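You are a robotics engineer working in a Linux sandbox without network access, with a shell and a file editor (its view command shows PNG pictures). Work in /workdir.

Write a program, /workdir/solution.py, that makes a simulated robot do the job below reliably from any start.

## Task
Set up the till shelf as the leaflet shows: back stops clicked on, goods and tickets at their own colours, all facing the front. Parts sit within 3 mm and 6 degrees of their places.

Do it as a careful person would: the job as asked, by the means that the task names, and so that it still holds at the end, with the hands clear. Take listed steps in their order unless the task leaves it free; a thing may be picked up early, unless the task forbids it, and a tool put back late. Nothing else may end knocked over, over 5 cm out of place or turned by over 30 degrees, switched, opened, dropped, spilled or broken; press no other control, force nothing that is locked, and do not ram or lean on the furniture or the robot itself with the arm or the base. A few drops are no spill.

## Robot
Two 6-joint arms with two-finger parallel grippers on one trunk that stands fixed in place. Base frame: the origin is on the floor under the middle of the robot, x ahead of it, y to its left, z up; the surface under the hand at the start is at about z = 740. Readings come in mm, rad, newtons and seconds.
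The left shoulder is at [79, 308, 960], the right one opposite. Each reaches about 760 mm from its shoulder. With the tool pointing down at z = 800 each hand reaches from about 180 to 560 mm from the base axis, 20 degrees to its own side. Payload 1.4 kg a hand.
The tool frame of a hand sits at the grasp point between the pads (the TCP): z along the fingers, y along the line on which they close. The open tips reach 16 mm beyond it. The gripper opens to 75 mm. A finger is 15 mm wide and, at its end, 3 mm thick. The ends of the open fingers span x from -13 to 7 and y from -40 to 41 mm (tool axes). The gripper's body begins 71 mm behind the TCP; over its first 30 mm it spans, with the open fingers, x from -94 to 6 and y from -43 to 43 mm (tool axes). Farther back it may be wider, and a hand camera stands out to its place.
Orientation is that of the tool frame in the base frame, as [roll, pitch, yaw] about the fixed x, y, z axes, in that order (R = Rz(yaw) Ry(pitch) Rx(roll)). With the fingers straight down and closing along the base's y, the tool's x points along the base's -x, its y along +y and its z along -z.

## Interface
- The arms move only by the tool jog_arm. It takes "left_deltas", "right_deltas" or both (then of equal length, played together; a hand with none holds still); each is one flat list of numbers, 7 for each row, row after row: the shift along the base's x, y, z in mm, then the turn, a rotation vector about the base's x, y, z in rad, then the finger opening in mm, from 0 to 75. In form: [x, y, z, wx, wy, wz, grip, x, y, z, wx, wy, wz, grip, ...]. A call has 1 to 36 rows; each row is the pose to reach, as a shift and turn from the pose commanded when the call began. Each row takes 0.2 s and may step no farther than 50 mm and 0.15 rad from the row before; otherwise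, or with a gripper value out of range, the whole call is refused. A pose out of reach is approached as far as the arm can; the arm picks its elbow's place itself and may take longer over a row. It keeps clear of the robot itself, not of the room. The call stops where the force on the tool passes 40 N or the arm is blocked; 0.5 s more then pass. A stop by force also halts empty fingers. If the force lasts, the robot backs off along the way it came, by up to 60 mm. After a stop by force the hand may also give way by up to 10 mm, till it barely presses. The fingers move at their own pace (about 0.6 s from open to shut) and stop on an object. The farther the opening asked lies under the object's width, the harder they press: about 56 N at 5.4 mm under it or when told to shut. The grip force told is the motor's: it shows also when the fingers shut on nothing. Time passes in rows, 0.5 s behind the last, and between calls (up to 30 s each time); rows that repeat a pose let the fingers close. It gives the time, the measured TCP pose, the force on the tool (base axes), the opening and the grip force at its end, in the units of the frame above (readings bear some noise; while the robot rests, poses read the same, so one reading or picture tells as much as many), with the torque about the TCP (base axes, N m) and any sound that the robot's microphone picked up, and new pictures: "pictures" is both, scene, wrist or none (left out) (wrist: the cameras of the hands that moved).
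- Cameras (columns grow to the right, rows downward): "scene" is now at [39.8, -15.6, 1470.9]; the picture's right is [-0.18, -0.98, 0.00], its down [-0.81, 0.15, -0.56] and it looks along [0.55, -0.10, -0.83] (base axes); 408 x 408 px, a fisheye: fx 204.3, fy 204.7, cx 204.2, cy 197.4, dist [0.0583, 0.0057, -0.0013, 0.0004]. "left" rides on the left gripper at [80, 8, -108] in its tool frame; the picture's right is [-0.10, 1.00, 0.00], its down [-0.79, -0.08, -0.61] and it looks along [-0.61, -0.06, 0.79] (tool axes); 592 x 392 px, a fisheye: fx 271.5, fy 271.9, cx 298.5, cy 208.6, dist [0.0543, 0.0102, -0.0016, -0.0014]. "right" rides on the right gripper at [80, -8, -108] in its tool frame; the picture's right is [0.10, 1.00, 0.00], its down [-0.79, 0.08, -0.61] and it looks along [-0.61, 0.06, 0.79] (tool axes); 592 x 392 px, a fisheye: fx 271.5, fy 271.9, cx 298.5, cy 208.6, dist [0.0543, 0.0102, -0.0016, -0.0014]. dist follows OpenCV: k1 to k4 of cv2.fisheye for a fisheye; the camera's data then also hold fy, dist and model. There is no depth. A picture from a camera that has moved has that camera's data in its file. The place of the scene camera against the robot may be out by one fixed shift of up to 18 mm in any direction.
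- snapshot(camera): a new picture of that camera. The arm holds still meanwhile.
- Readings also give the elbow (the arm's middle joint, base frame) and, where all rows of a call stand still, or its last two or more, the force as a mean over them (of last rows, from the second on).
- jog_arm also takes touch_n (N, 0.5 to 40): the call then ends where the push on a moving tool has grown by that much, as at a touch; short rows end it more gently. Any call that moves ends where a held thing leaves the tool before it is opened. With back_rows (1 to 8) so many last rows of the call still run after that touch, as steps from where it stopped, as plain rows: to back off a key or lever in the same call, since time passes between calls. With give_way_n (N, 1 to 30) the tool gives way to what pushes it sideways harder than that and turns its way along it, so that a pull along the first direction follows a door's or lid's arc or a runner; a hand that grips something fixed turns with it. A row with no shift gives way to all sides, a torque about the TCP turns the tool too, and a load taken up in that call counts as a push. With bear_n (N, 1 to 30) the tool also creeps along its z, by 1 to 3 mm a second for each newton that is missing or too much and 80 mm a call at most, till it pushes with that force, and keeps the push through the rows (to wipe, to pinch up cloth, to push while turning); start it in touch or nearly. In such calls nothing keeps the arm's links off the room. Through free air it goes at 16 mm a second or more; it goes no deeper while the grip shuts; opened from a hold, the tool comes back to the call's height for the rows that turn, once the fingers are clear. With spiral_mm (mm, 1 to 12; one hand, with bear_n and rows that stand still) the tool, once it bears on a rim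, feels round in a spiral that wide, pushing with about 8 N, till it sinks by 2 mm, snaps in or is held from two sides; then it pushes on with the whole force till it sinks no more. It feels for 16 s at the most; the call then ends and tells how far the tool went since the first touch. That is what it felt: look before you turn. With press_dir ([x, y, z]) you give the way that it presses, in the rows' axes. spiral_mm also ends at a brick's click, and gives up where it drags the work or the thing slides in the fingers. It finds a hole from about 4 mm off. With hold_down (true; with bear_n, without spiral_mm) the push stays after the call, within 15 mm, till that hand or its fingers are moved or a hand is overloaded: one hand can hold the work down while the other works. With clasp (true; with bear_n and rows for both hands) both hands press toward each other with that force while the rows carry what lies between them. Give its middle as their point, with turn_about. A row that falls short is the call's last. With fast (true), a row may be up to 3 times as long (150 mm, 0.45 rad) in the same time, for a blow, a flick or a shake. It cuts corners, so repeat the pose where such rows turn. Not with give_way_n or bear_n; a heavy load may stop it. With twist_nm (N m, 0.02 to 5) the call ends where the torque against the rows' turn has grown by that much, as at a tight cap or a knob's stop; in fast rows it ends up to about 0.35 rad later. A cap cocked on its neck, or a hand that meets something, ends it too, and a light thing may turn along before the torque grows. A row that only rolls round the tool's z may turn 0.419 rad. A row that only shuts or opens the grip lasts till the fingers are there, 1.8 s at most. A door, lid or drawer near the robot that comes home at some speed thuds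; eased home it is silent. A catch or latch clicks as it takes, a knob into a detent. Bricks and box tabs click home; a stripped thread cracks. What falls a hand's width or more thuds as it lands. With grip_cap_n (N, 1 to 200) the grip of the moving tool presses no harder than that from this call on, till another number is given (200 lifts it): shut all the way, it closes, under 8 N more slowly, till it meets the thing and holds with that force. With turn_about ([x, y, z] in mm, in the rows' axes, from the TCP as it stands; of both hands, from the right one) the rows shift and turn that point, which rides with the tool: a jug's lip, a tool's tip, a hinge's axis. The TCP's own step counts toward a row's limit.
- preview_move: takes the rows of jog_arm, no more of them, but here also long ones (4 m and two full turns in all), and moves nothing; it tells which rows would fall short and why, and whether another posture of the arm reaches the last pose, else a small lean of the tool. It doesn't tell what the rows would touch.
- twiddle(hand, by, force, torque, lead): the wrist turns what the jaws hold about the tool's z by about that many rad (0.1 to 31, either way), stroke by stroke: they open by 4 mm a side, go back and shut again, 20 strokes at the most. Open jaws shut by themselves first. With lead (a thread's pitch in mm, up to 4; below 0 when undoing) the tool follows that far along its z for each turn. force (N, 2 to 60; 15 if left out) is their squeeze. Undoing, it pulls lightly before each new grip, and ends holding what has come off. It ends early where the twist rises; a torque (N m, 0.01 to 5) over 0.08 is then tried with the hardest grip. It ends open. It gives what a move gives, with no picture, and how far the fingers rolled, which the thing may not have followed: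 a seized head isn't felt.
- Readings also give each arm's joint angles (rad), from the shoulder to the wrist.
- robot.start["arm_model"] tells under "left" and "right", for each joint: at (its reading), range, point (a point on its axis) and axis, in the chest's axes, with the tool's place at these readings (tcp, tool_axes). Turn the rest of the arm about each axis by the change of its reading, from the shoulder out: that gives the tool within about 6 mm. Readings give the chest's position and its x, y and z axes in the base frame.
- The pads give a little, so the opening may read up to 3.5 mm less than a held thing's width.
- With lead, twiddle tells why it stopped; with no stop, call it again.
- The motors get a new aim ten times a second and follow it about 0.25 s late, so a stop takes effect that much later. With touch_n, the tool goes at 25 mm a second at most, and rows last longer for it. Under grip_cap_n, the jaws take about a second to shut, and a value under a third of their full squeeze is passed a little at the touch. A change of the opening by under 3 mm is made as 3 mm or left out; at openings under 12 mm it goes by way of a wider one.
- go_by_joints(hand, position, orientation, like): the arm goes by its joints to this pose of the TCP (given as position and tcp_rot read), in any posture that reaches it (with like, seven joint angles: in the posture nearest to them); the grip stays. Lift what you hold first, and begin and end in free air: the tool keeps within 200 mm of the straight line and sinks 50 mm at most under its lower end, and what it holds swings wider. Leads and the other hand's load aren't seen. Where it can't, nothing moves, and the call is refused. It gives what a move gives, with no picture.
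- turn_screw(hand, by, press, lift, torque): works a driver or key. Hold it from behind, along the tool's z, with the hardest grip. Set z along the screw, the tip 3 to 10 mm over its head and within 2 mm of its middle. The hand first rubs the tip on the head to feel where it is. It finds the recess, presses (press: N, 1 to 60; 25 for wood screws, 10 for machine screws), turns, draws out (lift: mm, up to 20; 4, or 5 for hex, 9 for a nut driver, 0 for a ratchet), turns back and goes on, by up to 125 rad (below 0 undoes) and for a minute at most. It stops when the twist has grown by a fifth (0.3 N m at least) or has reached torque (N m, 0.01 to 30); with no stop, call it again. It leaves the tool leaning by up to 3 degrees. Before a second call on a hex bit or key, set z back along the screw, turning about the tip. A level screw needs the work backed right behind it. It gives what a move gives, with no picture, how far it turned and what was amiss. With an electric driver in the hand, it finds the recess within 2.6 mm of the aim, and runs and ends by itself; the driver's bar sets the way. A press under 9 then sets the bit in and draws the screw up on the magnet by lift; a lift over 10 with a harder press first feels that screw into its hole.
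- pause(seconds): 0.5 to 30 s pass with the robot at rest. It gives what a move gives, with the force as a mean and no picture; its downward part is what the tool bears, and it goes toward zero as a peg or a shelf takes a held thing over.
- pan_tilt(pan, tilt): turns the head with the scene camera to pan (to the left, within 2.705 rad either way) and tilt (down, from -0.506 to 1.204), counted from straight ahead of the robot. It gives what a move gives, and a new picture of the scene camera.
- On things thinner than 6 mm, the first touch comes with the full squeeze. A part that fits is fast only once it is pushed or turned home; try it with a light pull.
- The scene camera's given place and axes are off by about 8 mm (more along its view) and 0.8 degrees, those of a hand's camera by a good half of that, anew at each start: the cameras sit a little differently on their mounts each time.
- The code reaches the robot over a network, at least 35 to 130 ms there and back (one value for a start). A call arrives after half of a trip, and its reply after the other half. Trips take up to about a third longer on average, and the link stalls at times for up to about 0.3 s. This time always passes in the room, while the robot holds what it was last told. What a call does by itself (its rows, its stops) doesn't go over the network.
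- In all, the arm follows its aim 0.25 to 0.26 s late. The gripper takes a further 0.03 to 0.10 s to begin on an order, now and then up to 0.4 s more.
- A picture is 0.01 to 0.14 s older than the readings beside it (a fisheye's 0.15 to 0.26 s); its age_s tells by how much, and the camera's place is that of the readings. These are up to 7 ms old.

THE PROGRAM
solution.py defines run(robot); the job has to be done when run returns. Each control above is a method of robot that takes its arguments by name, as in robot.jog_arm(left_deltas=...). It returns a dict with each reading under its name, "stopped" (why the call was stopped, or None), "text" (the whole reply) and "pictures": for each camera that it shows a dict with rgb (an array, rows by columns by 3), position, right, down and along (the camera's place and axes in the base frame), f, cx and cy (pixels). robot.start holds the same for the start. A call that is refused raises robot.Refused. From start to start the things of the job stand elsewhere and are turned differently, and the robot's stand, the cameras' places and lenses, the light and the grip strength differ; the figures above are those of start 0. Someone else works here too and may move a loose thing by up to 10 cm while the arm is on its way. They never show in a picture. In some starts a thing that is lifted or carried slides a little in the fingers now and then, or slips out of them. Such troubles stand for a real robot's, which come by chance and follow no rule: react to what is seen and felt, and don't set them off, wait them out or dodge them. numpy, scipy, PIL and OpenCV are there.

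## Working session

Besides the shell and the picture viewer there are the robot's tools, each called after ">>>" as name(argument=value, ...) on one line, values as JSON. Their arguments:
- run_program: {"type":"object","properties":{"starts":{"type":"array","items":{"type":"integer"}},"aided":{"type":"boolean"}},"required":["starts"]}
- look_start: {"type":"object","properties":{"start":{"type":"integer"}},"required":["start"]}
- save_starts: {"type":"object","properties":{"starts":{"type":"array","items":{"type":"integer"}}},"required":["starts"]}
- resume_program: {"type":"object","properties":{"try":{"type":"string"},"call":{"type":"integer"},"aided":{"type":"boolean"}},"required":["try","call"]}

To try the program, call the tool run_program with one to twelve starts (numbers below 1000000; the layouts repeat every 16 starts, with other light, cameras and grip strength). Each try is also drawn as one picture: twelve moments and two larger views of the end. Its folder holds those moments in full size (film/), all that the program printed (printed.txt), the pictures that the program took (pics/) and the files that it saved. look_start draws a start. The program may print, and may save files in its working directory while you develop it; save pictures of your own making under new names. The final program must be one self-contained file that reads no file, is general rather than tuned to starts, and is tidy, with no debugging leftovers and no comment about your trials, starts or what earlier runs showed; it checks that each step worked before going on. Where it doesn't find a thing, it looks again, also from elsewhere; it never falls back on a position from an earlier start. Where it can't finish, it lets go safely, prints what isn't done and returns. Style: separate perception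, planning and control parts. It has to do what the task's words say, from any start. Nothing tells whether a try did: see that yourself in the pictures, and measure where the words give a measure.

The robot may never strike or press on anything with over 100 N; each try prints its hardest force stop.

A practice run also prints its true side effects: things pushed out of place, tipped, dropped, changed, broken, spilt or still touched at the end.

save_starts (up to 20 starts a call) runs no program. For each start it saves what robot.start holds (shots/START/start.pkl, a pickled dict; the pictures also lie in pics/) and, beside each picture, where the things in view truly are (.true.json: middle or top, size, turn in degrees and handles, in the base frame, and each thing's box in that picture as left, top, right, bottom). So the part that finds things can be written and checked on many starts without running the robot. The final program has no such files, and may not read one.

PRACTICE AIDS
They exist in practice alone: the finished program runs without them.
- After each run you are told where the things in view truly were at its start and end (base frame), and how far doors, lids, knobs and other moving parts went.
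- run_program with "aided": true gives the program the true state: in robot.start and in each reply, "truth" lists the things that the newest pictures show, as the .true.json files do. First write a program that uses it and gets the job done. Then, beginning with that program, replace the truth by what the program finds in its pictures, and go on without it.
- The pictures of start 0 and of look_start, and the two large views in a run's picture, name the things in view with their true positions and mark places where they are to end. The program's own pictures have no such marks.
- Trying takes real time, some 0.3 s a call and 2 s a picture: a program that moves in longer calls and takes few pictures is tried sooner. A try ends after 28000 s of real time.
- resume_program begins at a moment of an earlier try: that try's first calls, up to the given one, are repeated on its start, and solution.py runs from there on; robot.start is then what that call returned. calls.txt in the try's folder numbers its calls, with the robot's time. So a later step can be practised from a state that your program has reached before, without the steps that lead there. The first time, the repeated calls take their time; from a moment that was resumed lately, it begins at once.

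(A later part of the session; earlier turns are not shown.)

```bash
cd /workdir; cat src/e_planning.py; cat src/b_models2.py
```

```text
# ======================================================================================
# Planning: grasps and routes
# ======================================================================================

STAND = Model([Solid(block((-150, 178), (-480, 480), (DESK_Z, 905)), DARK)])
HAND_BALLS = np.vstack([np.c_[grid([-78, -44, -10], [-31, 0, 31], [-87]), np.full(9, 19)],
                        [(-44, 0, -125, 38), (-44, 0, -166, 44), (15, 0, -120, 16), (45, 0, -120, 18),
                         (80, 0, -108, 26), (92, 0, -124, 26)]])
STANDOFF, LIFT, TRAVEL_MARGIN = 62.0, 30.0, 18.0
PARKED = {side: joints_for(side, pose((113, 520 * sign, 1030), tool_axes(76 * DEG * sign, 8 * DEG)))[0]
          for side, sign in SIGN.items()}


@functools.lru_cache(maxsize=None)
def hand_balls(opening):
    """The hand as balls (x, y, z, radius) in the tool's frame."""
    return np.vstack([skin(Model([Solid(shape, DARK) for shape in finger_shapes(opening)])), HAND_BALLS])


def loaded_balls(kind, grip):
    return np.vstack([hand_balls(kind.width), np.c_[apply(grip, kind.skin[:, :3]), kind.skin[:, 3]]])


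class Room:
    """The desk, the robot's stand and the things on the desk, as obstacles."""

    def __init__(self, things, arm):
        self.obstacles = [(thing.model, inverse(thing.place)) for thing in things]
        self.obstacles.append((STAND, pose(-arm.errors[6:])))

    def clearance(self, tools, balls):
        """For each pose of the tool, the least gap around the balls, up to 30 mm."""
        tools = np.array(tools)
        centres = balls[:, :3] @ tools[:, :3, :3].transpose(0, 2, 1) + tools[:, None, :3, 3]
        radii = np.broadcast_to(balls[:, 3], centres.shape[:2])
        gaps = np.minimum(centres[..., 2] - DESK_Z - radii, 30)
        corners = block(*np.c_[centres.min((0, 1)) - 75, centres.max((0, 1)) + 75])
        for model, to_model in self.obstacles:
            low, high, around = model.low.min(0), model.high.max(0), apply(to_model, corners)
            if np.all(around.min(0) < high) and np.all(around.max(0) > low):
                local = apply(to_model, centres)
                boxed = np.linalg.norm(np.maximum(np.maximum(low - local, local - high), 0), axis=2) - radii
                near = boxed <= np.maximum(gaps.min(1, keepdims=True), 0)
                if near.any():
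                    gaps[near] = np.minimum(gaps[near], model.distance(local[near]) - radii[near])
        return gaps.min(1)


def tightness(gap):
    return np.inf if gap < -0.8 else max(10 - gap, 0) ** 2 / 4 + 10 * max(0.5 - gap, 0)


def way_out(arm, room, tool, opening):
    """The cost and the end of the best straight way on which the open hand leaves a pose, or comes to it."""
    best = np.inf, None
    for preference, share in enumerate((0.65, 1.0, 0.2)):
        back = unit((1 - share) * UP - share * tool[:3, 2])
        tools = [shifted(tool, back * length) for length in np.linspace(0, STANDOFF, 6)]
        if arm.reach(tools[-1])[1] >= 0:
            gaps = room.clearance(tools, hand_balls(opening))
            cost = tightness(gaps.min()) + tightness(gaps[2:].min()) + preference
            if cost < best[0]:
                best = cost, tools[-1]
            if cost < preference + 1:
                break
    return best


class Transfer:
    """One way to bring a part to a goal: the arm, the tool's pose on the part, and where it comes from."""

    def __init__(self, arm, part, goal, grasp, standoff, cost):
        self.arm, self.part, self.origin, self.goal = arm, part, part.place, goal
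        self.grasp, self.standoff, self.cost = grasp, standoff, cost


def grasp_at(kind, yaw, tilt):
    return pose(kind.hold, tool_axes(yaw, tilt)) @ pose(-kind.pad)


def front_grasps(goal):
    """The grasps, each with a cost, in which the hand camera sees a part's front and the shelf under it."""
    return [(abs(tilt - 22 * DEG) / (5 * DEG) + (max(tilt - 38 * DEG, 0) / (5 * DEG)) ** 2 + abs(yaw) / (10 * DEG),
             grasp_at(goal.kind, yaw, tilt)) for yaw, tilt in itertools.product(goal.kind.yaws, goal.kind.tilts)
            if not (goal.clicks and tilt > 46 * DEG)]


def free_grasps(arm, things, part):
    """The grasps from any side that this arm has on a part, each with a cost."""
    room, kind, grasps = Room(things, arm), part.kind, []
    for yaw, tilt in grid(np.arange(0, 360, 15 if kind.capped else 180), np.arange(-140, 141, 5)) * DEG:
        grasp = grasp_at(kind, yaw, tilt)
        tool = part.place @ grasp
        if tool[2, 2] < -0.1 and abs(tool[2, 1]) < 0.4:
            joints, spare = arm.reach(tool)
            if spare >= 0 and way_out(arm, room, tool, kind.opening)[0] < 60:
                grasps.append((2 * np.abs(joints[4:]).sum() + 10 * abs(tool[2, 1]) + 2 * tilt ** 2, grasp))
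    return sorted(grasps, key=lambda grasp: grasp[0])[:40]


def plan_direct(arm, things, part, goal, grasps):
    """The best transfer by this arm with one of these grasps, or None."""
    kind, best, options = part.kind, None, []
    others = [thing for thing in things if thing is not part]
    before, after = Room(things, arm), Room(others + [goal], arm)
    ends = [goal.place, goal.at(goal.hover), part.place, shifted(part.place, LIFT * UP)]
    for cost, grasp in grasps:
        spares = list(itertools.takewhile(lambda spare: spare >= 0, (arm.reach(end @ grasp)[1] for end in ends)))
        if len(spares) == len(ends):
            options.append((cost + max(25 - min(spares), 0) ** 2 / 100, grasp))
    for cost, grasp in sorted(options, key=lambda option: option[0]):
        if best and cost >= best.cost:
            break
        taking, standoff = way_out(arm, before, part.place @ grasp, kind.opening)
        if taking < np.inf:
            cost += taking + way_out(arm, after, goal.place @ grasp, kind.release)[0]
            if cost < (best.cost if best else np.inf):
                best = Transfer(arm, part, goal, grasp, standoff, cost)
    return best


def resting_spots(things, part, farthest=500):
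    """Free spots on the near part of the desk, which lies to both sides of the shelf, the nearest to the part first."""
    spots = grid(np.arange(350, farthest, 40.0), np.arange(-480, 721, 40.0), [DESK_Z + 10])
    shelf = next(thing for thing in things if thing.model is SHELF)
    spots = spots[np.abs(spots[:, 1] - shelf.place[1, 3]) < DESK_HALF_WIDTH - part.model.radius]
    for thing in things:
        if thing is not part:
            spots = spots[thing.model.distance(apply(inverse(thing.place), spots)) > part.model.radius + 20]
    return spots[np.argsort(np.linalg.norm(spots - part.place[:3, 3], axis=1)), :2]


def cheapest(transfers):
    return min(filter(None, transfers), key=lambda transfer: transfer.cost, default=None)


def free_transfers(arms, things, part, choices):
    """Transfers with any grasp to places on the desk: for each choice of places in turn, the best three."""
    grasps = {arm: free_grasps(arm, things, part) for arm in arms}
    for places in choices:
        transfers = list(filter(None, (plan_direct(arm, things, part, resting_goal(part.kind, place), grasps[arm])
                                       for arm in arms if grasps[arm] for place in places)))
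        for transfer in transfers:
            transfer.cost += norm((transfer.goal.place - part.place)[:2, 3]) / 25
        yield from sorted((transfer for transfer in transfers if transfer.cost < 80), key=lambda one: one.cost)[:3]


def plan_standing(arms, things, part):
    """A transfer on the desk that stands a part up or turns it toward the front, or None."""
    spots = resting_spots(things, part, 600)[:100:3]
    worst = np.inf if lies(part.place) else abs(yaw_of(part.place)) - 20 * DEG
    choices = [[place for spot in spots for place in standing(spot, {-yaw, yaw})]
               for yaw in np.arange(0, 181, 22.5) * DEG if yaw < worst]
    return next(free_transfers(arms, things, part, choices), None)


def plan_laying(arms, things, part):
    """A transfer that lays a fallen part down where it can be stood up, or None."""
    spots, others = resting_spots(things, part, 480)[:60:3], [thing for thing in things if thing is not part]
    flat = Rotation.align_vectors([(-1, 0, 0), UP], [UP, part.place[2, :3]], (np.inf, 1))[0].as_matrix()
    choices = [[lying(part.model, turn(side * heading * UP) @ flat, spot) for spot in spots for side in (-1, 1)]
               for heading in np.array([70, 100, 40, 130, 160]) * DEG]
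    for transfer in free_transfers(arms, things, part, choices):
        laid = Part(part.kind, transfer.goal.place, None)
        if plan_standing(arms, others + [laid], laid):
            return transfer
    return None


def plan_transfer(arms, things, part, goal, favourite=None):
    """A transfer to the goal, or to a spot on the desk that is a step toward it, or None."""
    def best_of(things, part, goal):
        transfers = list(filter(None, (plan_direct(arm, things, part, goal, front_grasps(goal)) for arm in arms)))
        for transfer in transfers:
            transfer.cost += 6 * (favourite is not None and transfer.arm is not favourite)
        return cheapest(transfers)

    if part.kind.stands and lies(part.place):
        return plan_standing(arms, things, part) or plan_laying(arms, things, part)
    if part.kind.stands and abs(yaw_of(part.place)) > 95 * DEG:
        return plan_standing(arms, things, part)
    direct = best_of(things, part, goal)
    if direct:
        return direct
    relays, others = [], [thing for thing in things if thing is not part]
    spots = resting_spots(things, part)
    for spot in spots[np.argsort(np.linalg.norm(spots - (part.place[:2, 3] + goal.place[:2, 3]) / 2, axis=1))]:
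        rest = resting_goal(part.kind, upright(*spot, DESK_Z, yaw_of(goal.place)))
        rested = Part(part.kind, rest.place, None)
        second = best_of(others + [rested], rested, goal)
        first = second and best_of(things, part, rest)
        if first:
            first.cost += second.cost + 40
            relays.append(first)
            if len(relays) == 6:
                break
    if not relays and part.kind.stands and abs(yaw_of(part.place)) > 50 * DEG:
        return plan_standing(arms, things, part)
    return cheapest(relays)


def choose_part(arms, things, parts, goals, limit=np.inf):
    """The least cost, if under the limit, of filling these goals in turn, and the part for the first of them."""
    if not goals:
        return 0.0, None
    goal, options, chosen = goals[0], [], None
    for part in parts:
        if part.kind is goal.kind:
            transfer = plan_transfer(arms, things, part, goal)
            options.append((transfer.cost if transfer else 500 + 100 * len(goals), part))
    for cost, part in sorted(options, key=lambda option: option[0]) or [(0.0, None)]:
        if cost < limit:
            after = [thing for thing in things if thing is not part] + [goal]
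            left = [other for other in parts if other is not part]
            cost += choose_part(arms, after, left, goals[1:], limit - cost)[0]
            if cost < limit:
                limit, chosen = cost, part
    return (limit, chosen) if chosen or not options else (np.inf, None)


def can_place(arm, room, goal, grip):
    """Whether the arm reaches a goal with a part as it holds it, with room for the hand."""
    tool = goal.place @ inverse(grip)
    return arm.reach(tool)[1] > -7 and room.clearance([tool], hand_balls(goal.kind.width))[0] > -2.5


def plan_rests(arm, things, part, grip):
    """Places where a held part can be set aside, the best first."""
    room = Room([thing for thing in things if thing is not part], arm)
    rests = [resting_goal(part.kind, place) for spot in resting_spots(things, part, 640)
             for place in standing(spot, np.array([0, -25, 25]) * DEG)]
    if not part.kind.stands and can_place(arm, room, rack_goal(part.kind, part.home), grip):
        yield rack_goal(part.kind, part.home)
    for rest in rests:
        tools = [rest.at(offset) @ inverse(grip) for offset in ((0, 0, 0), rest.hover)]
        if min(arm.reach(tool)[1] for tool in tools) > 8 and room.clearance(tools, HAND_BALLS).min() > 20:
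            yield rest


def sampled(arm, vias, spacing=11.0):
    """Poses of the tool along straight lines in joint space, and the way gone up to each."""
    tools = [arm.tool(vias[0])]
    for start, end in zip(vias, vias[1:]):
        count = int(max(distance_between(arm.tool(end), tools[-1]), 250 * np.abs(end - start).max()) / spacing) + 1
        tools += [arm.tool(joints) for joints in np.linspace(start, end, count + 1)[1:]]
    return tools, np.r_[0, np.cumsum(np.linalg.norm(np.diff(np.array(tools)[:, :3, 3], axis=0), axis=1))]


def plan_route(arm, room, start, end, balls):
    """The vias in joint space of a short route that keeps clear of all things, or None."""
    first, last = arm.tool(start), arm.tool(end)
    first_gap, last_gap = room.clearance([first, last], balls)

    def shortfall(vias):
        tools, gone = sampled(arm, [start] + vias + [end])
        needed = np.minimum(np.minimum(first_gap + 0.25 * np.maximum(gone - 25, 0),
                                       last_gap + 0.25 * np.maximum(gone[-1] - gone - 25, 0)) - 1, TRAVEL_MARGIN)
        gaps = room.clearance(tools, balls)
        return (needed - gaps + 3 * np.maximum(np.minimum(needed, 2) - gaps, 0)).max()

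    def raised(tool, rise, back=0.0):
        inward = unit((shoulder(arm.side) - tool[:3, 3]) * [1, 1, 0])
        return [arm.reach(shifted(tool, rise * UP + back * inward))[0]] if rise or back else []

    def length(vias):
        return np.linalg.norm(np.diff([arm.tool(joints)[:3, 3] for joints in [start] + vias + [end]], axis=0),
                              axis=1).sum() + 25 * len(vias)

    lowest = min((tool[2, :3] @ balls[:, :3].T + tool[2, 3] - balls[:, 3]).min() for tool in (first, last))
    routes = [[]]
    for height in min(first[2, 3], last[2, 3]) - lowest + DESK_Z + np.array([70, 110, 150, 185, 230]):
        rises = [max(height - tool[2, 3], 0) for tool in (first, last)]
        for out, into in itertools.product((0, 1, 2), repeat=2):
            routes.append(raised(first, rises[0] * (out > 0), 70 * (out == 2))
                          + raised(last, rises[1] * (into > 0), 70 * (into == 2)))
    best, best_shortfall = None, np.inf
    for vias in sorted({np.array(vias).tobytes(): vias for vias in routes}.values(), key=length):
        lacking = shortfall(vias)
        if lacking < best_shortfall:
            best, best_shortfall = vias, lacking
        if lacking < 0.5:
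            return vias + [end]
    chance = np.random.default_rng(0)
    for _ in range(150):
        vias = [np.clip(via + chance.normal(0, chance.choice([0, 0.05, 0.15]), 6), JOINT_LOW + [0, 0, 0.15, 0, 0, 0],
                        JOINT_HIGH) for via in (best if len(best) > 1 else np.linspace(start, end, 5)[1:-1])]
        lacking = shortfall(vias)
        if lacking < best_shortfall:
            best, best_shortfall = vias, lacking
        if best_shortfall < 1.5:
            break
    return best + [end] if best_shortfall < 7 else None


def vantage(arm, point, height=225.0, swing=0.0):
    """Joint readings from which the hand camera looks down on a point."""
    away = point - shoulder(arm.side)
    yaw = np.arctan2(away[1], away[0]) + swing
    position = np.r_[point[:2] - 120 * np.array([np.cos(yaw), np.sin(yaw)]), DESK_Z + height]
    return arm.reach(pose(position, tool_axes(yaw, 15 * DEG)))[0]
# ======================================================================================
# The leaflet: what goes where, in which order, and how each part is handled
# ======================================================================================

SHIFT_ALLOWED, TURN_ALLOWED = 2.6, 4.5 * DEG
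DIVIDER_PITCH, COUNTER_LEAN, LEAN_LIMIT = -3 * DEG, 1.3 * DEG, 3 * DEG
# How far the place of a thing may be off: x, y, z, roll, pitch, yaw.
SPREAD_GUESSED = np.array([8, 8, 0.05, 0.01 * DEG, 0.01 * DEG, 20 * DEG])
SPREAD_STANDING = np.array([2.5, 2.5, 0.05, 0.01 * DEG, 0.01 * DEG, 4 * DEG])
SPREAD_RACKED = np.array([1.0, 1.0, 0.2, 1.0 * DEG, 0.8 * DEG, 0.7 * DEG])
SPREAD_SHELVED = np.array([1.3, 1.3, 0.1, 0.1 * DEG, 0.1 * DEG, 2 * DEG])
SPREAD_SLOTTED = np.array([0.8, 0.4, 0.1, 4 * DEG, 0.1 * DEG, 0.3 * DEG])
SPREAD_POCKETED = np.array([0.25, 0.5, 0.1, 0.3 * DEG, 6 * DEG, 0.7 * DEG])
SPREAD_ADRIFT = np.array([1.5, 1.5, 1.5, 1.5 * DEG, 2 * DEG, 2.5 * DEG])
SPREAD_FALLEN = np.array([4, 4, 8, 7 * DEG, 7 * DEG, 7 * DEG])
SPREAD_HELD = np.array([0.9, 0.4, 0.8, 0.6 * DEG, 2.0 * DEG, 0.8 * DEG])
SPREAD_SLIPPED = np.array([3.0, 0.4, 3.0, 0.6 * DEG, 5 * DEG, 1.0 * DEG])


def standing(spot, yaws):
    return [upright(*spot, DESK_Z, yaw) for yaw in yaws]


def lying(model, rotation, spot=(0, 0)):
    """The pose of a model that is turned so, with its middle over a spot and its lowest point on the desk."""
    return pose(np.r_[spot - (rotation @ model.centre)[:2], DESK_Z - (model.points @ rotation[2]).min()], rotation)


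class Kind:
    """A kind of part. The fingers close along its y, with a point of their pads at the point where it is held.
    The openings are those for taking it and for letting it go. In its place it has some play, and may lean.
    Fallen over, it lies on one of so many sides."""

    def __init__(self, name, model, hold, width, openings, squeeze, weight, yaws=(0,), tilts=(10, 86),
                 pad=(0.7, 0, 8), play=SPREAD_SHELVED, lean=3.0, sides=2):
        self.name, self.model, self.skin = name, model, skin(model)
        self.hold, self.pad = np.array(hold, float), np.array(pad, float)
        self.width, (self.opening, self.release), self.squeeze = width, openings, squeeze
        self.weight, self.yaws, self.tilts = weight, np.array(yaws) * DEG, np.arange(*tilts, 5) * DEG
        self.play, self.lean, self.stands, self.capped = play, lean * DEG, play is SPREAD_SHELVED, len(yaws) > 1
        self.fallen = [lying(model, turn(heading * UP) @ turn((0, -np.pi / 2, 0)) @ turn(side * UP))
                       for heading in ALL_YAWS for side in np.arange(sides) * 2 * np.pi / sides]


ALL_YAWS = np.arange(-180, 180, 20) * DEG
CAP_YAWS = (0, -12, 12, -24, 24, -36, 36)
DIVIDER_KIND = Kind('divider', DIVIDER, (-22, 0, 41), 3.0, (26, 18), 200, 0.25, play=SPREAD_SLOTTED, lean=8)
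STOP_KIND = Kind('back stop', BACK_STOP, (-10, 0, 62), 39.8, (62, 44), 200, 0.15, sides=4)
GOODS_KINDS = {
    BLUE: Kind('blue box', GOODS[BLUE], (17.1, 0, 108), 49.8, (72, 62), 22, 0.3, sides=4),
    GREEN: Kind('green bottle', GOODS[GREEN], (0, 0, 115), 23.9, (54, 40), 45, 1.0, CAP_YAWS),
    PINK: Kind('pink bottle', GOODS[PINK], (0, 0, 111), 28.1, (58, 44), 45, 1.0, CAP_YAWS, sides=6),
}
TICKET_KINDS = {colour: Kind(COLOUR_NAMES[colour] + ' ticket', TICKETS[colour], (2.3, 0, 28), 48.0, (57, 66), 35, 0.0,
                             tilts=(38, 54), pad=(-5.4, 0, 16), play=SPREAD_POCKETED, lean=2.4)
                for colour in (BLUE, GREEN, PINK)}


class Gate:
    """A narrow spot on a part's way down: its offset from the place, the leeway in x, y, roll, pitch and yaw,
    and how far the part has to sink to be through. With no depth, the gate is the floor. With slack, its height
    is known only that well. The part comes to it with the given pitch."""

    def __init__(self, offset, leeway, depth=None, slack=0.0, pitch=0.0):
        self.offset, self.depth, self.slack, self.pitch = np.array(offset, float), depth, slack, pitch
        self.leeway = np.array(leeway) * [1, 1, DEG, DEG, DEG]

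    def left(self, kind, offset):
        """How far a part with this offset has yet to sink till all of its foot is through, or touches the floor."""
        slant = np.abs(offset[[4, 3]] * kind.model.high[0, :2]).max()
        if self.depth is None:
            return offset[2] - min(slant, 1.0) - 1.0
        return offset[2] + slant - self.offset[2] + self.depth


class Goal:
    """A place for a part, with the offset from which it is lowered through its gates, and the push and the roll
    with which it is seated."""

    def __init__(self, name, kind, place, hover, gates, push=3.0, roll=0.0, clicks=False):
        self.name, self.kind, self.model, self.place = name, kind, kind.model, place
        self.hover, self.gates, self.push, self.clicks = np.array(hover, float), gates, push, clicks
        self.seat = place @ pose((0, 0, -0.5 if push else 0), turn((roll, 0, 0)))
        self.part, self.done, self.viewpoint = None, False, None

    def at(self, offset, pitch=0.0):
        return shifted(self.place, turn(yaw_of(self.place) * UP) @ offset) @ pose(rotation=turn((0, pitch, 0)))

    def offset_of(self, part):
        """The twist by which a part's foot is off, in the goal's axes."""
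        return difference(inverse(self.place) @ part.place, pose())

    def met_by(self, part):
        offset = self.offset_of(part)
        return norm(offset[:3]) < SHIFT_ALLOWED and norm(offset[3:5]) < part.kind.lean and abs(offset[5]) < TURN_ALLOWED

    def lean_against(self, part):
        """Has a part that has tipped here go in anew leaning the other way."""
        gate = self.gates[-1]
        gate.pitch = np.clip(gate.pitch - COUNTER_LEAN * np.sign(self.offset_of(part)[4]), -LEAN_LIMIT, LEAN_LIMIT)
        self.seat = self.at((0, 0, 0), gate.pitch)

    def settled(self, part):
        """Where a part that is let go here comes to rest."""
        offset = self.offset_of(part) * part.kind.stands
        return self.place @ upright(offset[0], offset[1], 0, offset[5])


def goods_goal(shelf, colour, row):
    """Two goods share the room between the back stop and the comb evenly."""
    kind, depth = GOODS_KINDS[colour], 2 * GOODS[colour].high[0, 0]
    back = PEG_X[colour] - STOP_SOCKET_X + STOP_FRONT_X
    gap = (back + COMB_X - 2 * depth) / 3
    x = back - gap - depth / 2 - (row == 'front') * (gap + depth)
    outward = {PINK: 1, BLUE: 0, GREEN: -1}[colour]
    leeway = (2.5, 1.5, 1.2, 2, 2.5) if outward else (2.5, 0.9, 1.2, 2, 1.5)
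    gates = [Gate((-5, 5 * outward, DIVIDER_HEIGHT), leeway, 2)]
    if outward:
        gates.append(Gate((-4, -0.7 * outward, WALL_TOP_Z - FLOOR_Z), (2.5, 0.8, 1.2, 2, 2.5), 2))
    if row == 'front':
        gates.append(Gate((1.1, 0, COMB_TOP_Z - FLOOR_Z), (0.9, 2, 1.5, 1, 1.5), 2.5))
    gates.append(Gate((0, 0, 0), (3.0 if row == 'front' else 0.9, 1.1, 1.5, 1.6, 2.5)))
    return Goal(f'{row} {kind.name}', kind, shelf @ pose((x, LANE_Y[colour], FLOOR_Z)), (-16, 7 * outward, 76), gates)


def leaflet(shelf):
    """The leaflet's steps, each as a list of goals. The dividers go in with the front end first, as the hand draws
    back while it sinks. They have play in their slots, and are let go leaning outward to leave the middle lane open."""
    slot = Gate((0, 0, LIP_TOP_Z - FLOOR_Z), (0.7, 0.8, 1.8, 1.2, 0.5), 1.5, pitch=DIVIDER_PITCH)
    dividers = [Goal(f'{side} divider', DIVIDER_KIND, shelf @ pose((0, y, FLOOR_Z)), (0, 0, 34), [slot], 4.0, roll)
                for side, y, roll in (('right', DIVIDER_Y[1], 2.5 * DEG), ('left', DIVIDER_Y[0], -2.5 * DEG))]
    stops = [Goal(f'back stop of the {COLOUR_NAMES[colour]} lane', STOP_KIND,
                  shelf @ pose((PEG_X[colour] - STOP_SOCKET_X, LANE_Y[colour], FLOOR_Z)), (0, 0, 68),
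                  [Gate((0, 0, PEG_HEIGHT), (0.6, 0.6, 1.2, 1.2, 1.5), 1.3)], clicks=True)
             for colour in (GREEN, BLUE, PINK)]
    rear, front = ([goods_goal(shelf, colour, row) for colour in GOODS_KINDS] for row in ('rear', 'front'))
    tickets = [Goal(kind.name, kind, shelf @ pose((POCKET_X, LANE_Y[colour], POCKET_FLOOR_Z)), (-8, 0, 28),
                    [Gate((-0.5, 0, POCKET_TOP_Z - POCKET_FLOOR_Z), (0.9, 0.8, 1.4, 2, 1.4), 3.5)], 0.0)
               for colour, kind in TICKET_KINDS.items()]
    return [dividers, stops, rear, front, tickets]


def mouth(goal, dividers):
    """How far to the side of a goal the middle between the dividers' upper edges is."""
    return np.mean([apply(inverse(goal.place) @ divider.place, DIVIDER_HEIGHT * UP)[1] for divider in dividers])


def resting_goal(kind, place):
    """A place on the desk where a part is set down to be taken anew."""
    return Goal('desk', kind, place, (0, 0, 22), [Gate((0, 0, 0), (6, 6, 2, 2, 6), slack=5)], 2.0)


def rack_goal(kind, slot):
    """A slot of a rack, where a part is put back."""
    gate = (Gate((0, 0, 20), (1, 0.8, 1.8, 1.2, 0.7), 4, pitch=DIVIDER_PITCH) if kind is DIVIDER_KIND
            else Gate((0, 0, 11), (0.9, 0.8, 1.4, 2, 1.4), 3.5))
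    return Goal('rack', kind, slot, (0, 0, 34), [gate], 0.0)
```

```bash
cd /workdir; cat src/f_control.py; cat src/b_models.py; cat lg.py ov.py dev.py
```

```text
# ======================================================================================
# Control: soft joints with friction
# ======================================================================================

STIFFNESS = np.array([80.0, 80.0, 80.0, 10.0, 10.0, 10.0]) * 1000
# By how much a joint's aim leads it: to bear the arm, at rest, and on top of that while it slides.
SAG = np.array([0.0, -3.8, -3.0, -1.2, 0.0, 0.0]) / 1000
REST_LEAD = SAG + np.array([2.0, 0.0, 0.0, 0.0, 4.0, 4.0]) / 1000
FRICTION = np.array([7.0, 1.6, 9.8, 12.3, 14.0, 13.0]) / 1000
FRICTION_BY_LEVER = np.array([0.0, 0.051, 0.022, 0.045, 0.0, 0.0]) / 1000
# A pulse of two rows moves a joint once its lead is so many times the friction.
PULSE_THRESHOLD = np.array([1.7, 1.41, 1.28, 1.14, 1.17, 1.12])
PULSE_GAIN = np.array([0.6, 1.1, 1.05, 0.78, 0.62, 0.61])
PULSE_SCATTER = np.array([2.2, 6.5, 5.0, 3.0, 1.6, 1.7]) / 1000
KICK, PLUNGE_STEP, LIGHT_TOUCH = 0.018, 0.03, 1.0
SHAKE = np.array([(0, 0, 0, 1, 0, 0), (0, 0, 0, 0, 1, 0), (0, 0, 0, -1, 0, 0), (0, 0, 0, 0, -1, 0)] * 2)
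JOINTS = np.arange(6)
JOINT_SETS = [list(chosen) for size in range(1, 7) for chosen in itertools.combinations(JOINTS, size)]
# Paces in mm for each row.
TRAVEL_PACE, NEAR_PACE, CREEP_PACE, PACE_CHANGE = 42.0, 16.0, 3.0, 11.0


class Setback(Exception):
    """A step did not work."""


class Impasse(Setback):
    """A step cannot work as things stand."""


def rows_along(arm, joints, paces):
    """Joint angles for each row along a line through these, speeding up and slowing down gently."""
    tools = [arm.tool(angles) for angles in joints]
    lengths = np.maximum([distance_between(a, b) for a, b in zip(tools, tools[1:])],
                         np.maximum(200 * np.abs(np.diff(joints, axis=0)).max(1), 1e-3))
    marks = np.r_[0, np.cumsum(lengths)]
    gone = np.linspace(0, marks[-1], int(marks[-1] / 2) + 3)
    limit = np.array(paces, float)[np.clip(np.searchsorted(marks, gone) - 1, 0, len(paces) - 1)]
    headings = unit(np.diff(np.array(tools)[:, :3, 3], axis=0))
    straightness = np.r_[-1, np.sum(headings[1:] * headings[:-1], 1), -1]
    for mark, share in zip(marks, (0.5 + straightness / 2) ** 2):
        corner = np.argmin(np.abs(gone - mark))
        limit[corner] = min(limit[corner], CREEP_PACE + share * TRAVEL_PACE)
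    limit = np.sqrt((limit ** 2 + 2 * PACE_CHANGE * np.abs(gone[:, None] - gone)).min(1))
    times = np.r_[0, np.cumsum(2 * np.diff(gone) / (limit[1:] + limit[:-1]))]
    gone = np.interp(np.linspace(0, times[-1], int(np.ceil(times[-1])) + 1), times, gone)
    return np.array([np.interp(gone, marks, column) for column in np.transpose(joints)]).T


class Arm:
    """Moves one arm by aims for its joints that make up for their friction and for the load."""

    def __init__(self, robot, side):
        self.robot, self.side = robot, side
        picture = Picture(robot.start['pictures'][side])
        self.model = ArmModel(side, measure_mount(picture, side, robot.start[side + '_opening']))
        self.sliding_trim, self.pulse_trim = np.zeros((2, 6)), np.zeros((2, 6))
        self.joints = self.command = self.load = self.grip = self.first_grip = None
        self.asked_opening, self.held_opening, self.weight = 75.0, 0.0, 0.0
        self.parked = self.heard_click = self.command_in_doubt = False
        self._read(robot.start)

    def _read(self, reply):
        sign = SIGN[self.side]
        self.read_tool = pose(reply[self.side + '_position'],
                              Rotation.from_euler('xyz', reply[self.side + '_tcp_rot']).as_matrix())
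        angles = np.delete(reply[self.side + '_joint angles'], 2) - [0, 0, 0, 0, np.pi / 2, 0]
        joints = (angles * [-sign, 1, 1, 1, sign, -sign] + joints_for(self.side, self.read_tool, np.inf)[0]) / 2
        if self.joints is not None:
            self.model.wander(joints - self.joints)
        self.joints, self.opening = joints, reply[self.side + '_opening']
        self.heard_click |= bool(re.search('heard:.*(snap|click)', reply['text']))
        if self.load:
            self.load.place = self.tool() @ self.grip

    def tool(self):
        return self.model.tool(self.joints)

    def balls(self):
        return loaded_balls(self.load.kind, self.grip) if self.load else hand_balls(round(self.asked_opening))

    def picture(self):
        return Picture(self.robot.snapshot(camera=self.side)['pictures'][self.side])

    def jump(self, joints):
        """Lets the robot take the arm to a posture through free air."""
        tool, sign = tool_at(self.side, joints), SIGN[self.side]
        like = np.insert(joints * [-sign, 1, 1, 1, sign, -sign] + [0, 0, 0, 0, np.pi / 2, 0], 2, 0)
        self._read(self.robot.go_by_joints(hand=self.side, position=tool[:3, 3].tolist(), like=like.tolist(),
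                                           orientation=Rotation.from_matrix(tool[:3, :3]).as_euler('xyz').tolist()))
        self.command, self.command_in_doubt = tool, False

    def _rows(self, tools):
        """The rows for these poses, with more between them where a step is too long even for a fast row."""
        rows = [np.zeros(6)]
        for tool in tools:
            step = difference(tool, self.command) - rows[-1]
            count = int(max(norm(step[:3]) / 140, norm(step[3:]) / 0.42)) + 1
            rows += list(np.linspace(rows[-1], rows[-1] + step, count + 1)[1:])
        steps = np.diff(rows, axis=0)
        fast = np.linalg.norm(steps[:, :3], axis=1).max() > 49 or np.linalg.norm(steps[:, 3:], axis=1).max() > 0.147
        return [float(value) for row in rows[1:] for value in (*row, self.asked_opening)], bool(fast)

    def _send(self, aims, fast=False):
        """Plays one row for each aim, in as few calls as keep each call well under half a turn."""
        self.parked = False
        waiting = [tool_at(self.side, np.clip(aim, JOINT_LOW - 0.095, JOINT_HIGH + 0.095)) for aim in aims]
        while waiting:
            tools = [waiting.pop(0)]
            while waiting and len(tools) < 33 and norm(difference(waiting[0], self.command)[3:]) < 2.3:
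                tools.append(waiting.pop(0))
            rows, long_steps = self._rows(tools)
            reply = self.robot.jog_arm(**{self.side + '_deltas': rows}, fast=fast or long_steps)
            self._read(reply)
            reset, fell_short = reply['stopped'] or 'now the measured' in reply['text'], 'out of reach' in reply['text']
            self.command = self.read_tool if reset or fell_short else tools[-1]
            self.command_in_doubt = not reset and (fell_short or self.command_in_doubt)
            log('send', self, aims, reply)  # dev
            if reply['stopped']:
                raise Setback(f'the {self.side} arm was stopped: {reply["stopped"]}')
            if fell_short:
                raise Setback(f'the {self.side} arm has fallen short')
            if self.load and not self.holds():
                raise Setback(f'the {self.load.name} has slipped out of the fingers')

    def _bearing(self, joints, upward):
        """The lead that gives an upward force at the held part."""
        if not upward:
            return np.zeros(6)
        point = apply(self.model.tool(joints) @ self.grip, self.load.model.centre)
        return upward * self.model.rates(joints, point)[2] / STIFFNESS

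    def _friction(self, joints):
        """The lead that each joint's friction takes up. It grows with the hand's lever about the joint."""
        tool, points, axes = linkage(self.side, joints)
        return FRICTION + FRICTION_BY_LEVER * np.abs(np.cross(axes, (tool[:3, 3] + points[5]) / 2 - points)[:, 2])

    def _sliding(self, joints, heading):
        """The aim that keeps the joints sliding, each in its heading of -1, 0 or 1, through this posture."""
        lead = SAG + heading * self._friction(joints) + self.sliding_trim[(heading > 0).astype(int), JOINTS]
        return joints + np.where(heading == 0, REST_LEAD, lead) + self._bearing(joints, self.weight)

    def _rest(self, joints):
        return self._sliding(joints, np.zeros(6))

    def follow(self, vias, paces):
        """Goes along straight lines in joint space through the vias."""
        joints = rows_along(self.model, [self.joints] + list(vias), paces)
        aims, heading, held = [], np.zeros(6, int), joints[0]
        for index in range(1, len(joints)):
            ahead = joints[min(index + 1, len(joints) - 1)] - held
            moving = np.abs(ahead) > 0.003
            heading = np.where(moving, np.sign(ahead), heading).astype(int)
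            held = np.where(moving, joints[index], held)
            aims.append(self._sliding(joints[index], heading))
        self._send(aims + [aims[-1], self._rest(joints[-1])])
        log('follow', self, joints, heading)  # dev
        if norm(self.model.tool(joints[-1])[:3, 3] - self.tool()[:3, 3]) > 25:
            self._send([self._rest(self.joints)], fast=True)
            raise Setback(f'the {self.side} arm is held up')
        slid = np.abs(joints[-1] - joints[max(len(joints) - 5, 0)]) > 0.015
        return np.where(slid, heading, 0), joints[-1] - self.joints

    def travel(self, vias):
        """Goes through free air, and learns from how far the joints fell short."""
        heading, short = self.follow(vias, [TRAVEL_PACE] * len(vias))
        self.sliding_trim[(heading > 0).astype(int), JOINTS] += 0.15 * np.clip(short, -0.015, 0.015) * (heading != 0)

    def slide(self, tools, pace=NEAR_PACE):
        """Moves the tool along straight lines through these poses."""
        vias, start = [], self.tool()
        for end in tools:
            shares = np.linspace(0, 1, int(distance_between(end, start) / 12) + 2)[1:]
            vias += [self.model.exactly(nudged(start, share * difference(end, start))) for share in shares]
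            start = end
        self.follow(vias, [pace] * len(vias))

    def pulse(self, change):
        """Moves joints by small angles with a short push, which their friction makes stick."""
        before, way = self.joints, (change > 0).astype(int)
        lead = SAG + np.sign(change) * PULSE_THRESHOLD * self._friction(before) + self.pulse_trim[way, JOINTS]
        lead = np.where(change == 0, REST_LEAD, lead + change / PULSE_GAIN)
        aim = before + lead + self._bearing(before, self.weight)
        self._send([aim, aim, self._rest(before + change)], fast=True)
        log('pulse', self, change, self.joints - before, lead)  # dev
        if np.abs(change).max() < 0.05:
            short = np.clip((before + change - self.joints) / PULSE_GAIN, -0.01, 0.01)
            self.pulse_trim[way, JOINTS] += 0.3 * short * (change != 0)
            self.pulse_trim = np.clip(self.pulse_trim, -0.012, 0.012)

    def miss(self, target, point, weights):
        """The weighted twist that is left to bring the tool to the target, at a point that rides with it."""
        twist = difference(target @ pose(point), self.tool() @ pose(point))
        return weights @ twist

    def settle(self, target, point, weights, tries=6):
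        """Pulses the joints that help most till the weighted miss is under one. Tells whether anything moved."""
        for attempt in range(tries):
            miss = self.miss(target, point, weights)
            log('settle', self, miss)  # dev
            if np.abs(miss).max() < 1:
                return attempt > 0
            rates = weights @ self.model.rates(self.joints, apply(self.tool(), point))
            sway, options = np.sum(rates ** 2, 0), []
            for chosen in JOINT_SETS:
                columns, change = rates[:, chosen], np.zeros(6)
                change[chosen] = np.linalg.solve(columns.T @ columns + np.diag(0.04 * sway[chosen]), columns.T @ miss)
                scatter = sway[chosen] @ (PULSE_SCATTER[chosen] ** 2 + 0.04 * change[chosen] ** 2)
                options.append((np.sum((miss - rates @ change) ** 2) + 0.5 * scatter, change))
            left, change = min(options, key=lambda option: option[0])
            if left > miss @ miss:
                return attempt > 0
            self.pulse(change)
        return True

    def plunge_way(self, point):
        """The shift of a point for each mm that the shoulder alone lowers it."""
        rates = self.model.rates(self.joints, point)[:3, 1]
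        return rates / -rates[2]

    def plunge(self, point, depth, shake=False):
        """Lowers a point by the shoulder alone, so that it goes a known way. A shaking wrist helps it past a rim."""
        shoulder_only = np.eye(6)[1] * np.sign(depth)
        angle = abs(depth / self.model.rates(self.joints, point)[2, 1])
        aim = self._sliding(self.joints + angle * shoulder_only, shoulder_only)
        ramp = [aim + lead * shoulder_only for lead in np.arange(KICK, -angle + KICK / 3, -PLUNGE_STEP)[::-1]]
        swings = SHAKE * (1.25 * self._friction(self.joints) + 0.01)
        before = self.joints  # dev
        self._send(ramp + list(aim + KICK / 2 * shoulder_only + swings) * shake + [aim, aim], fast=True)
        log('pulse', self, angle * shoulder_only, self.joints - before, aim - before)  # dev

    def press(self, force):
        """Pushes the held part straight down on what it rests on, then eases off to a light touch."""
        self.weight = 0.0
        pushes = list(np.linspace(0, force, int(force / 5) + 2)[1:])
        leads = [self._bearing(self.joints, -push) for push in pushes + [force] + pushes[-2::-2] + [LIGHT_TOUCH]]
        friction = self._friction(self.joints)
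        aims = [self.joints + SAG + lead + np.clip(lead, -friction, friction) for lead in leads]
        self._send(aims[:-1] + [self.joints + SAG + leads[-1]])

    def set_opening(self, opening, **options):
        """Moves the fingers while the arm stays where it is."""
        self.asked_opening = float(opening)
        rows = [0, 0, 0, 0, 0, 0, self.asked_opening]
        reply = self.robot.jog_arm(**{self.side + '_deltas': rows}, **options)
        self._read(reply)
        log('grip', self, reply)  # dev

    def take(self, part):
        """Closes the fingers on a part, which lines it up with them."""
        kind = part.kind
        self.set_opening(0, grip_cap_n=kind.squeeze)
        if not max(kind.width - 4.5, 1.0) < self.opening < kind.width + 2.5:
            self.set_opening(kind.opening)
            raise Setback(f'the fingers missed the {part.name}')
        closing = (inverse(part.place) @ self.tool())[:3, 1]
        yaw = np.arctan2(-closing[0], closing[1])
        part.hold = pose(kind.hold, turn((yaw if kind.capped else np.pi * round(yaw / np.pi)) * UP))
        hold = inverse(self.tool()) @ part.place @ part.hold
        hold[1, 3] = 0
        hold[:3, :3] = turn(np.cross(hold[:3, 1], (0, 1, 0))) @ hold[:3, :3]
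        self.grip = self.first_grip = hold @ inverse(part.hold)
        self.load, self.weight, self.held_opening, self.heard_click = part, kind.weight, self.opening, False

    def holds(self):
        return self.load is not None and self.opening > max(self.held_opening - 4, 1.0)

    def let_go(self, opening):
        self.load, self.weight = None, 0.0
        self.set_opening(opening)
# ======================================================================================
# Models of the things. Each has its origin under its middle and its front toward -x.
# ======================================================================================

WHITE, DARK, PINK, BLUE, GREEN, ORANGE, WOOD, SLATE, PALE = range(9)
UNKNOWN, MASKED = -1, -2
COLOUR_NAMES = {PINK: 'pink', BLUE: 'blue', GREEN: 'green'}

DESK_Z, DESK_HALF_WIDTH = 740.0, 630.0
FLOOR_Z = 23.8
COMB_X, COMB_TOP_Z = 74.8, 37.7
LIP_X, LIP_TOP_Z = 84.4, 41.9
WALL_Y, WALL_TOP_Z = 103.3, 68.8
POCKET_X, POCKET_FLOOR_Z, POCKET_TOP_Z = -92.3, 8.0, 19.9
PEG_HEIGHT = 10.0
LANE_Y = {PINK: 76.9, BLUE: 7.0, GREEN: -69.9}
PEG_X = {PINK: 41.8, BLUE: 13.8, GREEN: 17.7}
DIVIDER_Y, DIVIDER_HEIGHT = (49.0, -35.0), 55.0
RACK_Z = 8.0
DIVIDER_RACK_Y = (157.0, 203.0)
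TICKET_RACK_X, TICKET_RACK_Y = (-75.0, -15.0, 45.0), 275.0
STOP_FRONT_X, STOP_SOCKET_X = -11.4, 1.3


def shelf_model():
    solids = [Solid(block((-86.7, 86.7), (-106.6, 106.6), (2.3, FLOOR_Z)), WHITE),
              Solid(block((-97.9, -86.7), (-106.6, 106.6), (2.3, POCKET_FLOOR_Z)), ORANGE)]
    for side in (-1, 1):
        comb = (side * COMB_X, side * LIP_X)
        solids += [Solid(block((-86.7, 86.7), (side * WALL_Y, side * 106.6), (FLOOR_Z, WALL_TOP_Z)), WHITE),
                   Solid(block((side * LIP_X, side * 86.7), (-WALL_Y, WALL_Y), (FLOOR_Z, LIP_TOP_Z)), WHITE)]
        solids += [Solid(block(comb, (y - 5.15, y + 5.15), (FLOOR_Z, 33.5))
                         + block(comb, (y - 3.4, y + 3.4), (COMB_TOP_Z,)), WHITE) for y in 14.0 * np.arange(-7, 8)]
    for colour, stripe in ((PINK, (49.5, 102.3)), (BLUE, (-33.2, 46.9)), (GREEN, (-102.3, -35.8))):
        x, y = PEG_X[colour], LANE_Y[colour]
        solids += [Solid(block((-COMB_X, COMB_X), stripe, (FLOOR_Z - 1, FLOOR_Z + 0.1)), colour),
                   Solid(block((x - 6, x + 6), (y - 6, y + 6), (FLOOR_Z, FLOOR_Z + PEG_HEIGHT)), SLATE)]
        for side in (-1, 1):
            outer, length = POCKET_X + side * 5.6, (y - 28, y + 28)
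            solids += [Solid(block((outer, POCKET_X + side * 2.0), length, (POCKET_FLOOR_Z, 17.5))
                             + block((outer, POCKET_X + side * 4.4), length, (POCKET_TOP_Z,)), ORANGE),
                       Solid(block((POCKET_X - 4.4, POCKET_X + 4.4), (y + side * 24.5, y + side * 28),
                                   (POCKET_FLOOR_Z, 17.5))
                             + block((POCKET_X - 4.4, POCKET_X + 4.4), (y + side * 26.9, y + side * 28),
                                     (POCKET_TOP_Z - 0.05,)), ORANGE)]
    return Model(solids)


def racks_model():
    """The two wooden racks beside the shelf, in the shelf's frame."""
    shapes = [block((-95, 95), (141, 219), (0, RACK_Z)), block((-95, 58), (242, 308), (0, RACK_Z))]
    shapes += [block((-89.5, 89.5), (y - 7, y + 7), (RACK_Z, 28)) for y in DIVIDER_RACK_Y]
    shapes += [block((x - 7, x + 7), (244, 306), (RACK_Z, 19)) for x in TICKET_RACK_X]
    return Model([Solid(shape, WOOD, traced=False) for shape in shapes])


def ticket_model(colour):
    return Model([Solid(block((-1.5, 1.5), (-23.9, 23.9), (0.4, 41.7)), colour),
                  Solid(block((-1.6, -1.4), (-21.1, 21.1), (14.1, 28.4)), PALE)])


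def bottle_model(colour, body, neck, cap, label):
    """Body and neck are (half depth, half width, top), the cap (radius, top), the label its two heights."""
    return Model([Solid(ring(*body[:2], 0) + ring(*body) + ring(*neck), colour),
                  Solid(ring(cap[0], cap[0], neck[2]) + ring(cap[0], *cap), PALE),
                  Solid(front_arc(body[0] + 0.3, body[1] + 0.3, 54.5 * DEG, label), PALE)])


def finger_shapes(opening, padding=0.0):
    """The two fingers in the tool's frame, each as a tip and a root."""
    shapes = []
    for side in (-1, 1):
        tip, kink, root = (block((x0 - padding, x1 + padding),
                                 (side * (opening / 2 - padding), side * (opening / 2 + thick + padding)), (z,))
                           for x0, x1, thick, z in ((-5.4, 6.8, 2.74, 16 + padding), (-25.5, 6.8, 7.43, -10.8),
                                                    (-56.7, 7.3, 26.6, -58)))
        root[1] = (root[1][0], side * (opening / 2 + 12 + padding), -58)
        shapes += [tip + kink, kink + root]
    return shapes


SHELF, RACKS = shelf_model(), racks_model()
DIVIDER = Model([Solid(block((-83, 83), (-1.5, 1.5), (0, 29.1))
                       + block((-65.3, 65.3), (-1.5, 1.5), (DIVIDER_HEIGHT,)), SLATE)], mark=(-83, 0, 29.1))
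BACK_STOP = Model([Solid(block((STOP_FRONT_X, -8.6), (-19.95, 19.95), (0, 67.7)), ORANGE),
                   Solid(block((-8.6, 11.2), (-10, 10), (0, 29.7)), ORANGE),
                   Solid(block((-8.6, 10.6), (-1.3, 1.3), (29.7,)) + block((-8.6,), (-1.3, 1.3), (51.4,)), ORANGE)])
GOODS = {
    PINK: bottle_model(PINK, (25.05, 25.05, 81.2), (13.9, 13.9, 97.6), (14.0, 121.6), (17.2, 67.6)),
    BLUE: Model([Solid(block((-17.95, 17.95), (-37.7, 37.7), (0, 91.3)), BLUE),
                 Solid(block((16.35, 17.95), (-24.7, 24.7), (91.3, 117.5)), BLUE),
                 Solid(block((-18.05, -17), (-30.5, 30.5), (17.4, 64.2)), PALE)]),
    GREEN: bottle_model(GREEN, (19.0, 31.4, 84.4), (11.9, 15.25, 102.0), (12.1, 124.6), (15.3, 72.0)),
}
TICKETS = {colour: ticket_model(colour) for colour in LANE_Y}
"""lg.py run lo hi [full]: compact log"""
import sys,re
run,lo,hi=sys.argv[1],int(sys.argv[2]),int(sys.argv[3]); mode=sys.argv[4] if len(sys.argv)>4 else ''
import glob
run=glob.glob('/workdir/runs/'+run.replace('/','_start')) [0]
for l in open(run+'/log.txt'):
    m=re.match(r'\s*(\d+)\s+([\d.]+) (.*)',l.rstrip())
    if not m or not lo<=int(m[1])<=hi: continue
    t=re.sub(r' +',' ',m[3]).replace('[ ','[').replace('-0.0','0').replace('0.0 ','0 ').replace('0.0]','0]') if 0 else re.sub(r'(?<![\d.])-?0\.0\b','0',re.sub(r' +',' ',m[3]).replace('[ ','['))
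    if 'b' in mode and t.startswith((' miss',' pulse','route','follow','OFF plunged')): continue
    if 'b' in mode and t.startswith('LOOK') and 'l' not in mode: continue
    if t.startswith('LOOK') and 'a' not in mode: t=' '.join(w for w in t.split(' ') if ':' not in w or '*' in w or w.startswith('s:') or float(w.split(':')[1].split('/')[0])<.4 and int(w.split('/')[1])>21)
    print(m[1],t[:260])
"""ov.py run scale n n n [x0 y0 x1 y1 as box=..] -> tmp/a.png"""
from dev import *
run=sys.argv[1]; sc=float(sys.argv[2]); L=looks(run); ims=[]; box=None; cols=None; raw=False
for a in sys.argv[3:]:
    if a.startswith('box='): box=list(map(int,a[4:].split(','))); continue
    if a.startswith('cols='): cols=int(a[5:]); continue
    if a=='raw': raw=not raw; continue
    v=view_of(run,L[int(a)]); k=max(2,int(np.ceil(sc)))
    im=draw(v,k) if not raw else cv2.resize(v.picture.rgb,None,fx=k,fy=k,interpolation=cv2.INTER_CUBIC)[::-1,::-1].copy()
    if box: im=im[box[1]*k:box[3]*k,box[0]*k:box[2]*k]
    im=cv2.resize(im,None,fx=sc/k,fy=sc/k,interpolation=cv2.INTER_AREA); cv2.putText(im,a,(4,16),0,.6,(255,255,0),2); ims.append(im)
util.save(ims,'tmp/a.png',cols or min(len(ims),max(1,1800//ims[0].shape[1])))
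import os; os.environ.setdefault('OMP_NUM_THREADS','1'); os.environ.setdefault('OPENBLAS_NUM_THREADS','1')
import sys,pickle,json,time,glob; sys.path.insert(0,'/workdir')
import build,util
exec(compile(build.source(),'SRC','exec'))
np.set_printoptions(precision=1,suppress=True,linewidth=170,floatmode="fixed")
def draw(view,sc=2,box=None,flip=True,things=None):
    pic=view.picture; im=cv2.resize(pic.rgb,None,fx=sc,fy=sc,interpolation=cv2.INTER_CUBIC)
    for t in things or view.traced():
        o=view.outline(t,1.5 if sc>2 else 2.5); px,_=o.seen(pic,inverse(view.camera)@t.place)
        for q,cr in zip(px,o.before==o.behind):
            cv2.circle(im,tuple(np.rint(((q+.5)*sc-.5)*16).astype(int)),8,(0,255,255) if cr else (255,0,0) if view.lacks(t) else (255,255,0),-1,cv2.LINE_AA,4)
    if box: im=im[box[1]*sc:box[3]*sc,box[0]*sc:box[2]*sc]
    return im[::-1,::-1].copy() if flip else im
KINDS={k.name:k for k in [DIVIDER_KIND,STOP_KIND,*GOODS_KINDS.values(),*TICKET_KINDS.values()]}
def looks(run):
    L=[e for e in pickle.load(open(run+'/log.pkl','rb')) if e[0]=='look']
    F=sorted((f for f in glob.glob(run+'/pics/*.png') if 'scene' not in f and '/000_' not in f),key=lambda f:int(f.split('/')[-1].split('_')[0]))
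    return {e[1]:e+(f,) for e,f in zip(L,F)}
def view_of(run,e):
    _,n,side,q,op,mount,cam0,doubt,cam,left,grip,things,w,f=e
    pic=Picture(util.load(f)); T=[];R=[]
    for name,place,spread,rider in things:
        t=Part(KINDS[name],place,spread) if name in KINDS else Thing(name,{'shelf':SHELF,'racks':RACKS,'hand':hand_mask(round(op))}[name],place,spread)
        (R if rider else T).append(t)
    return View(pic,cam,doubt,T,R)
```

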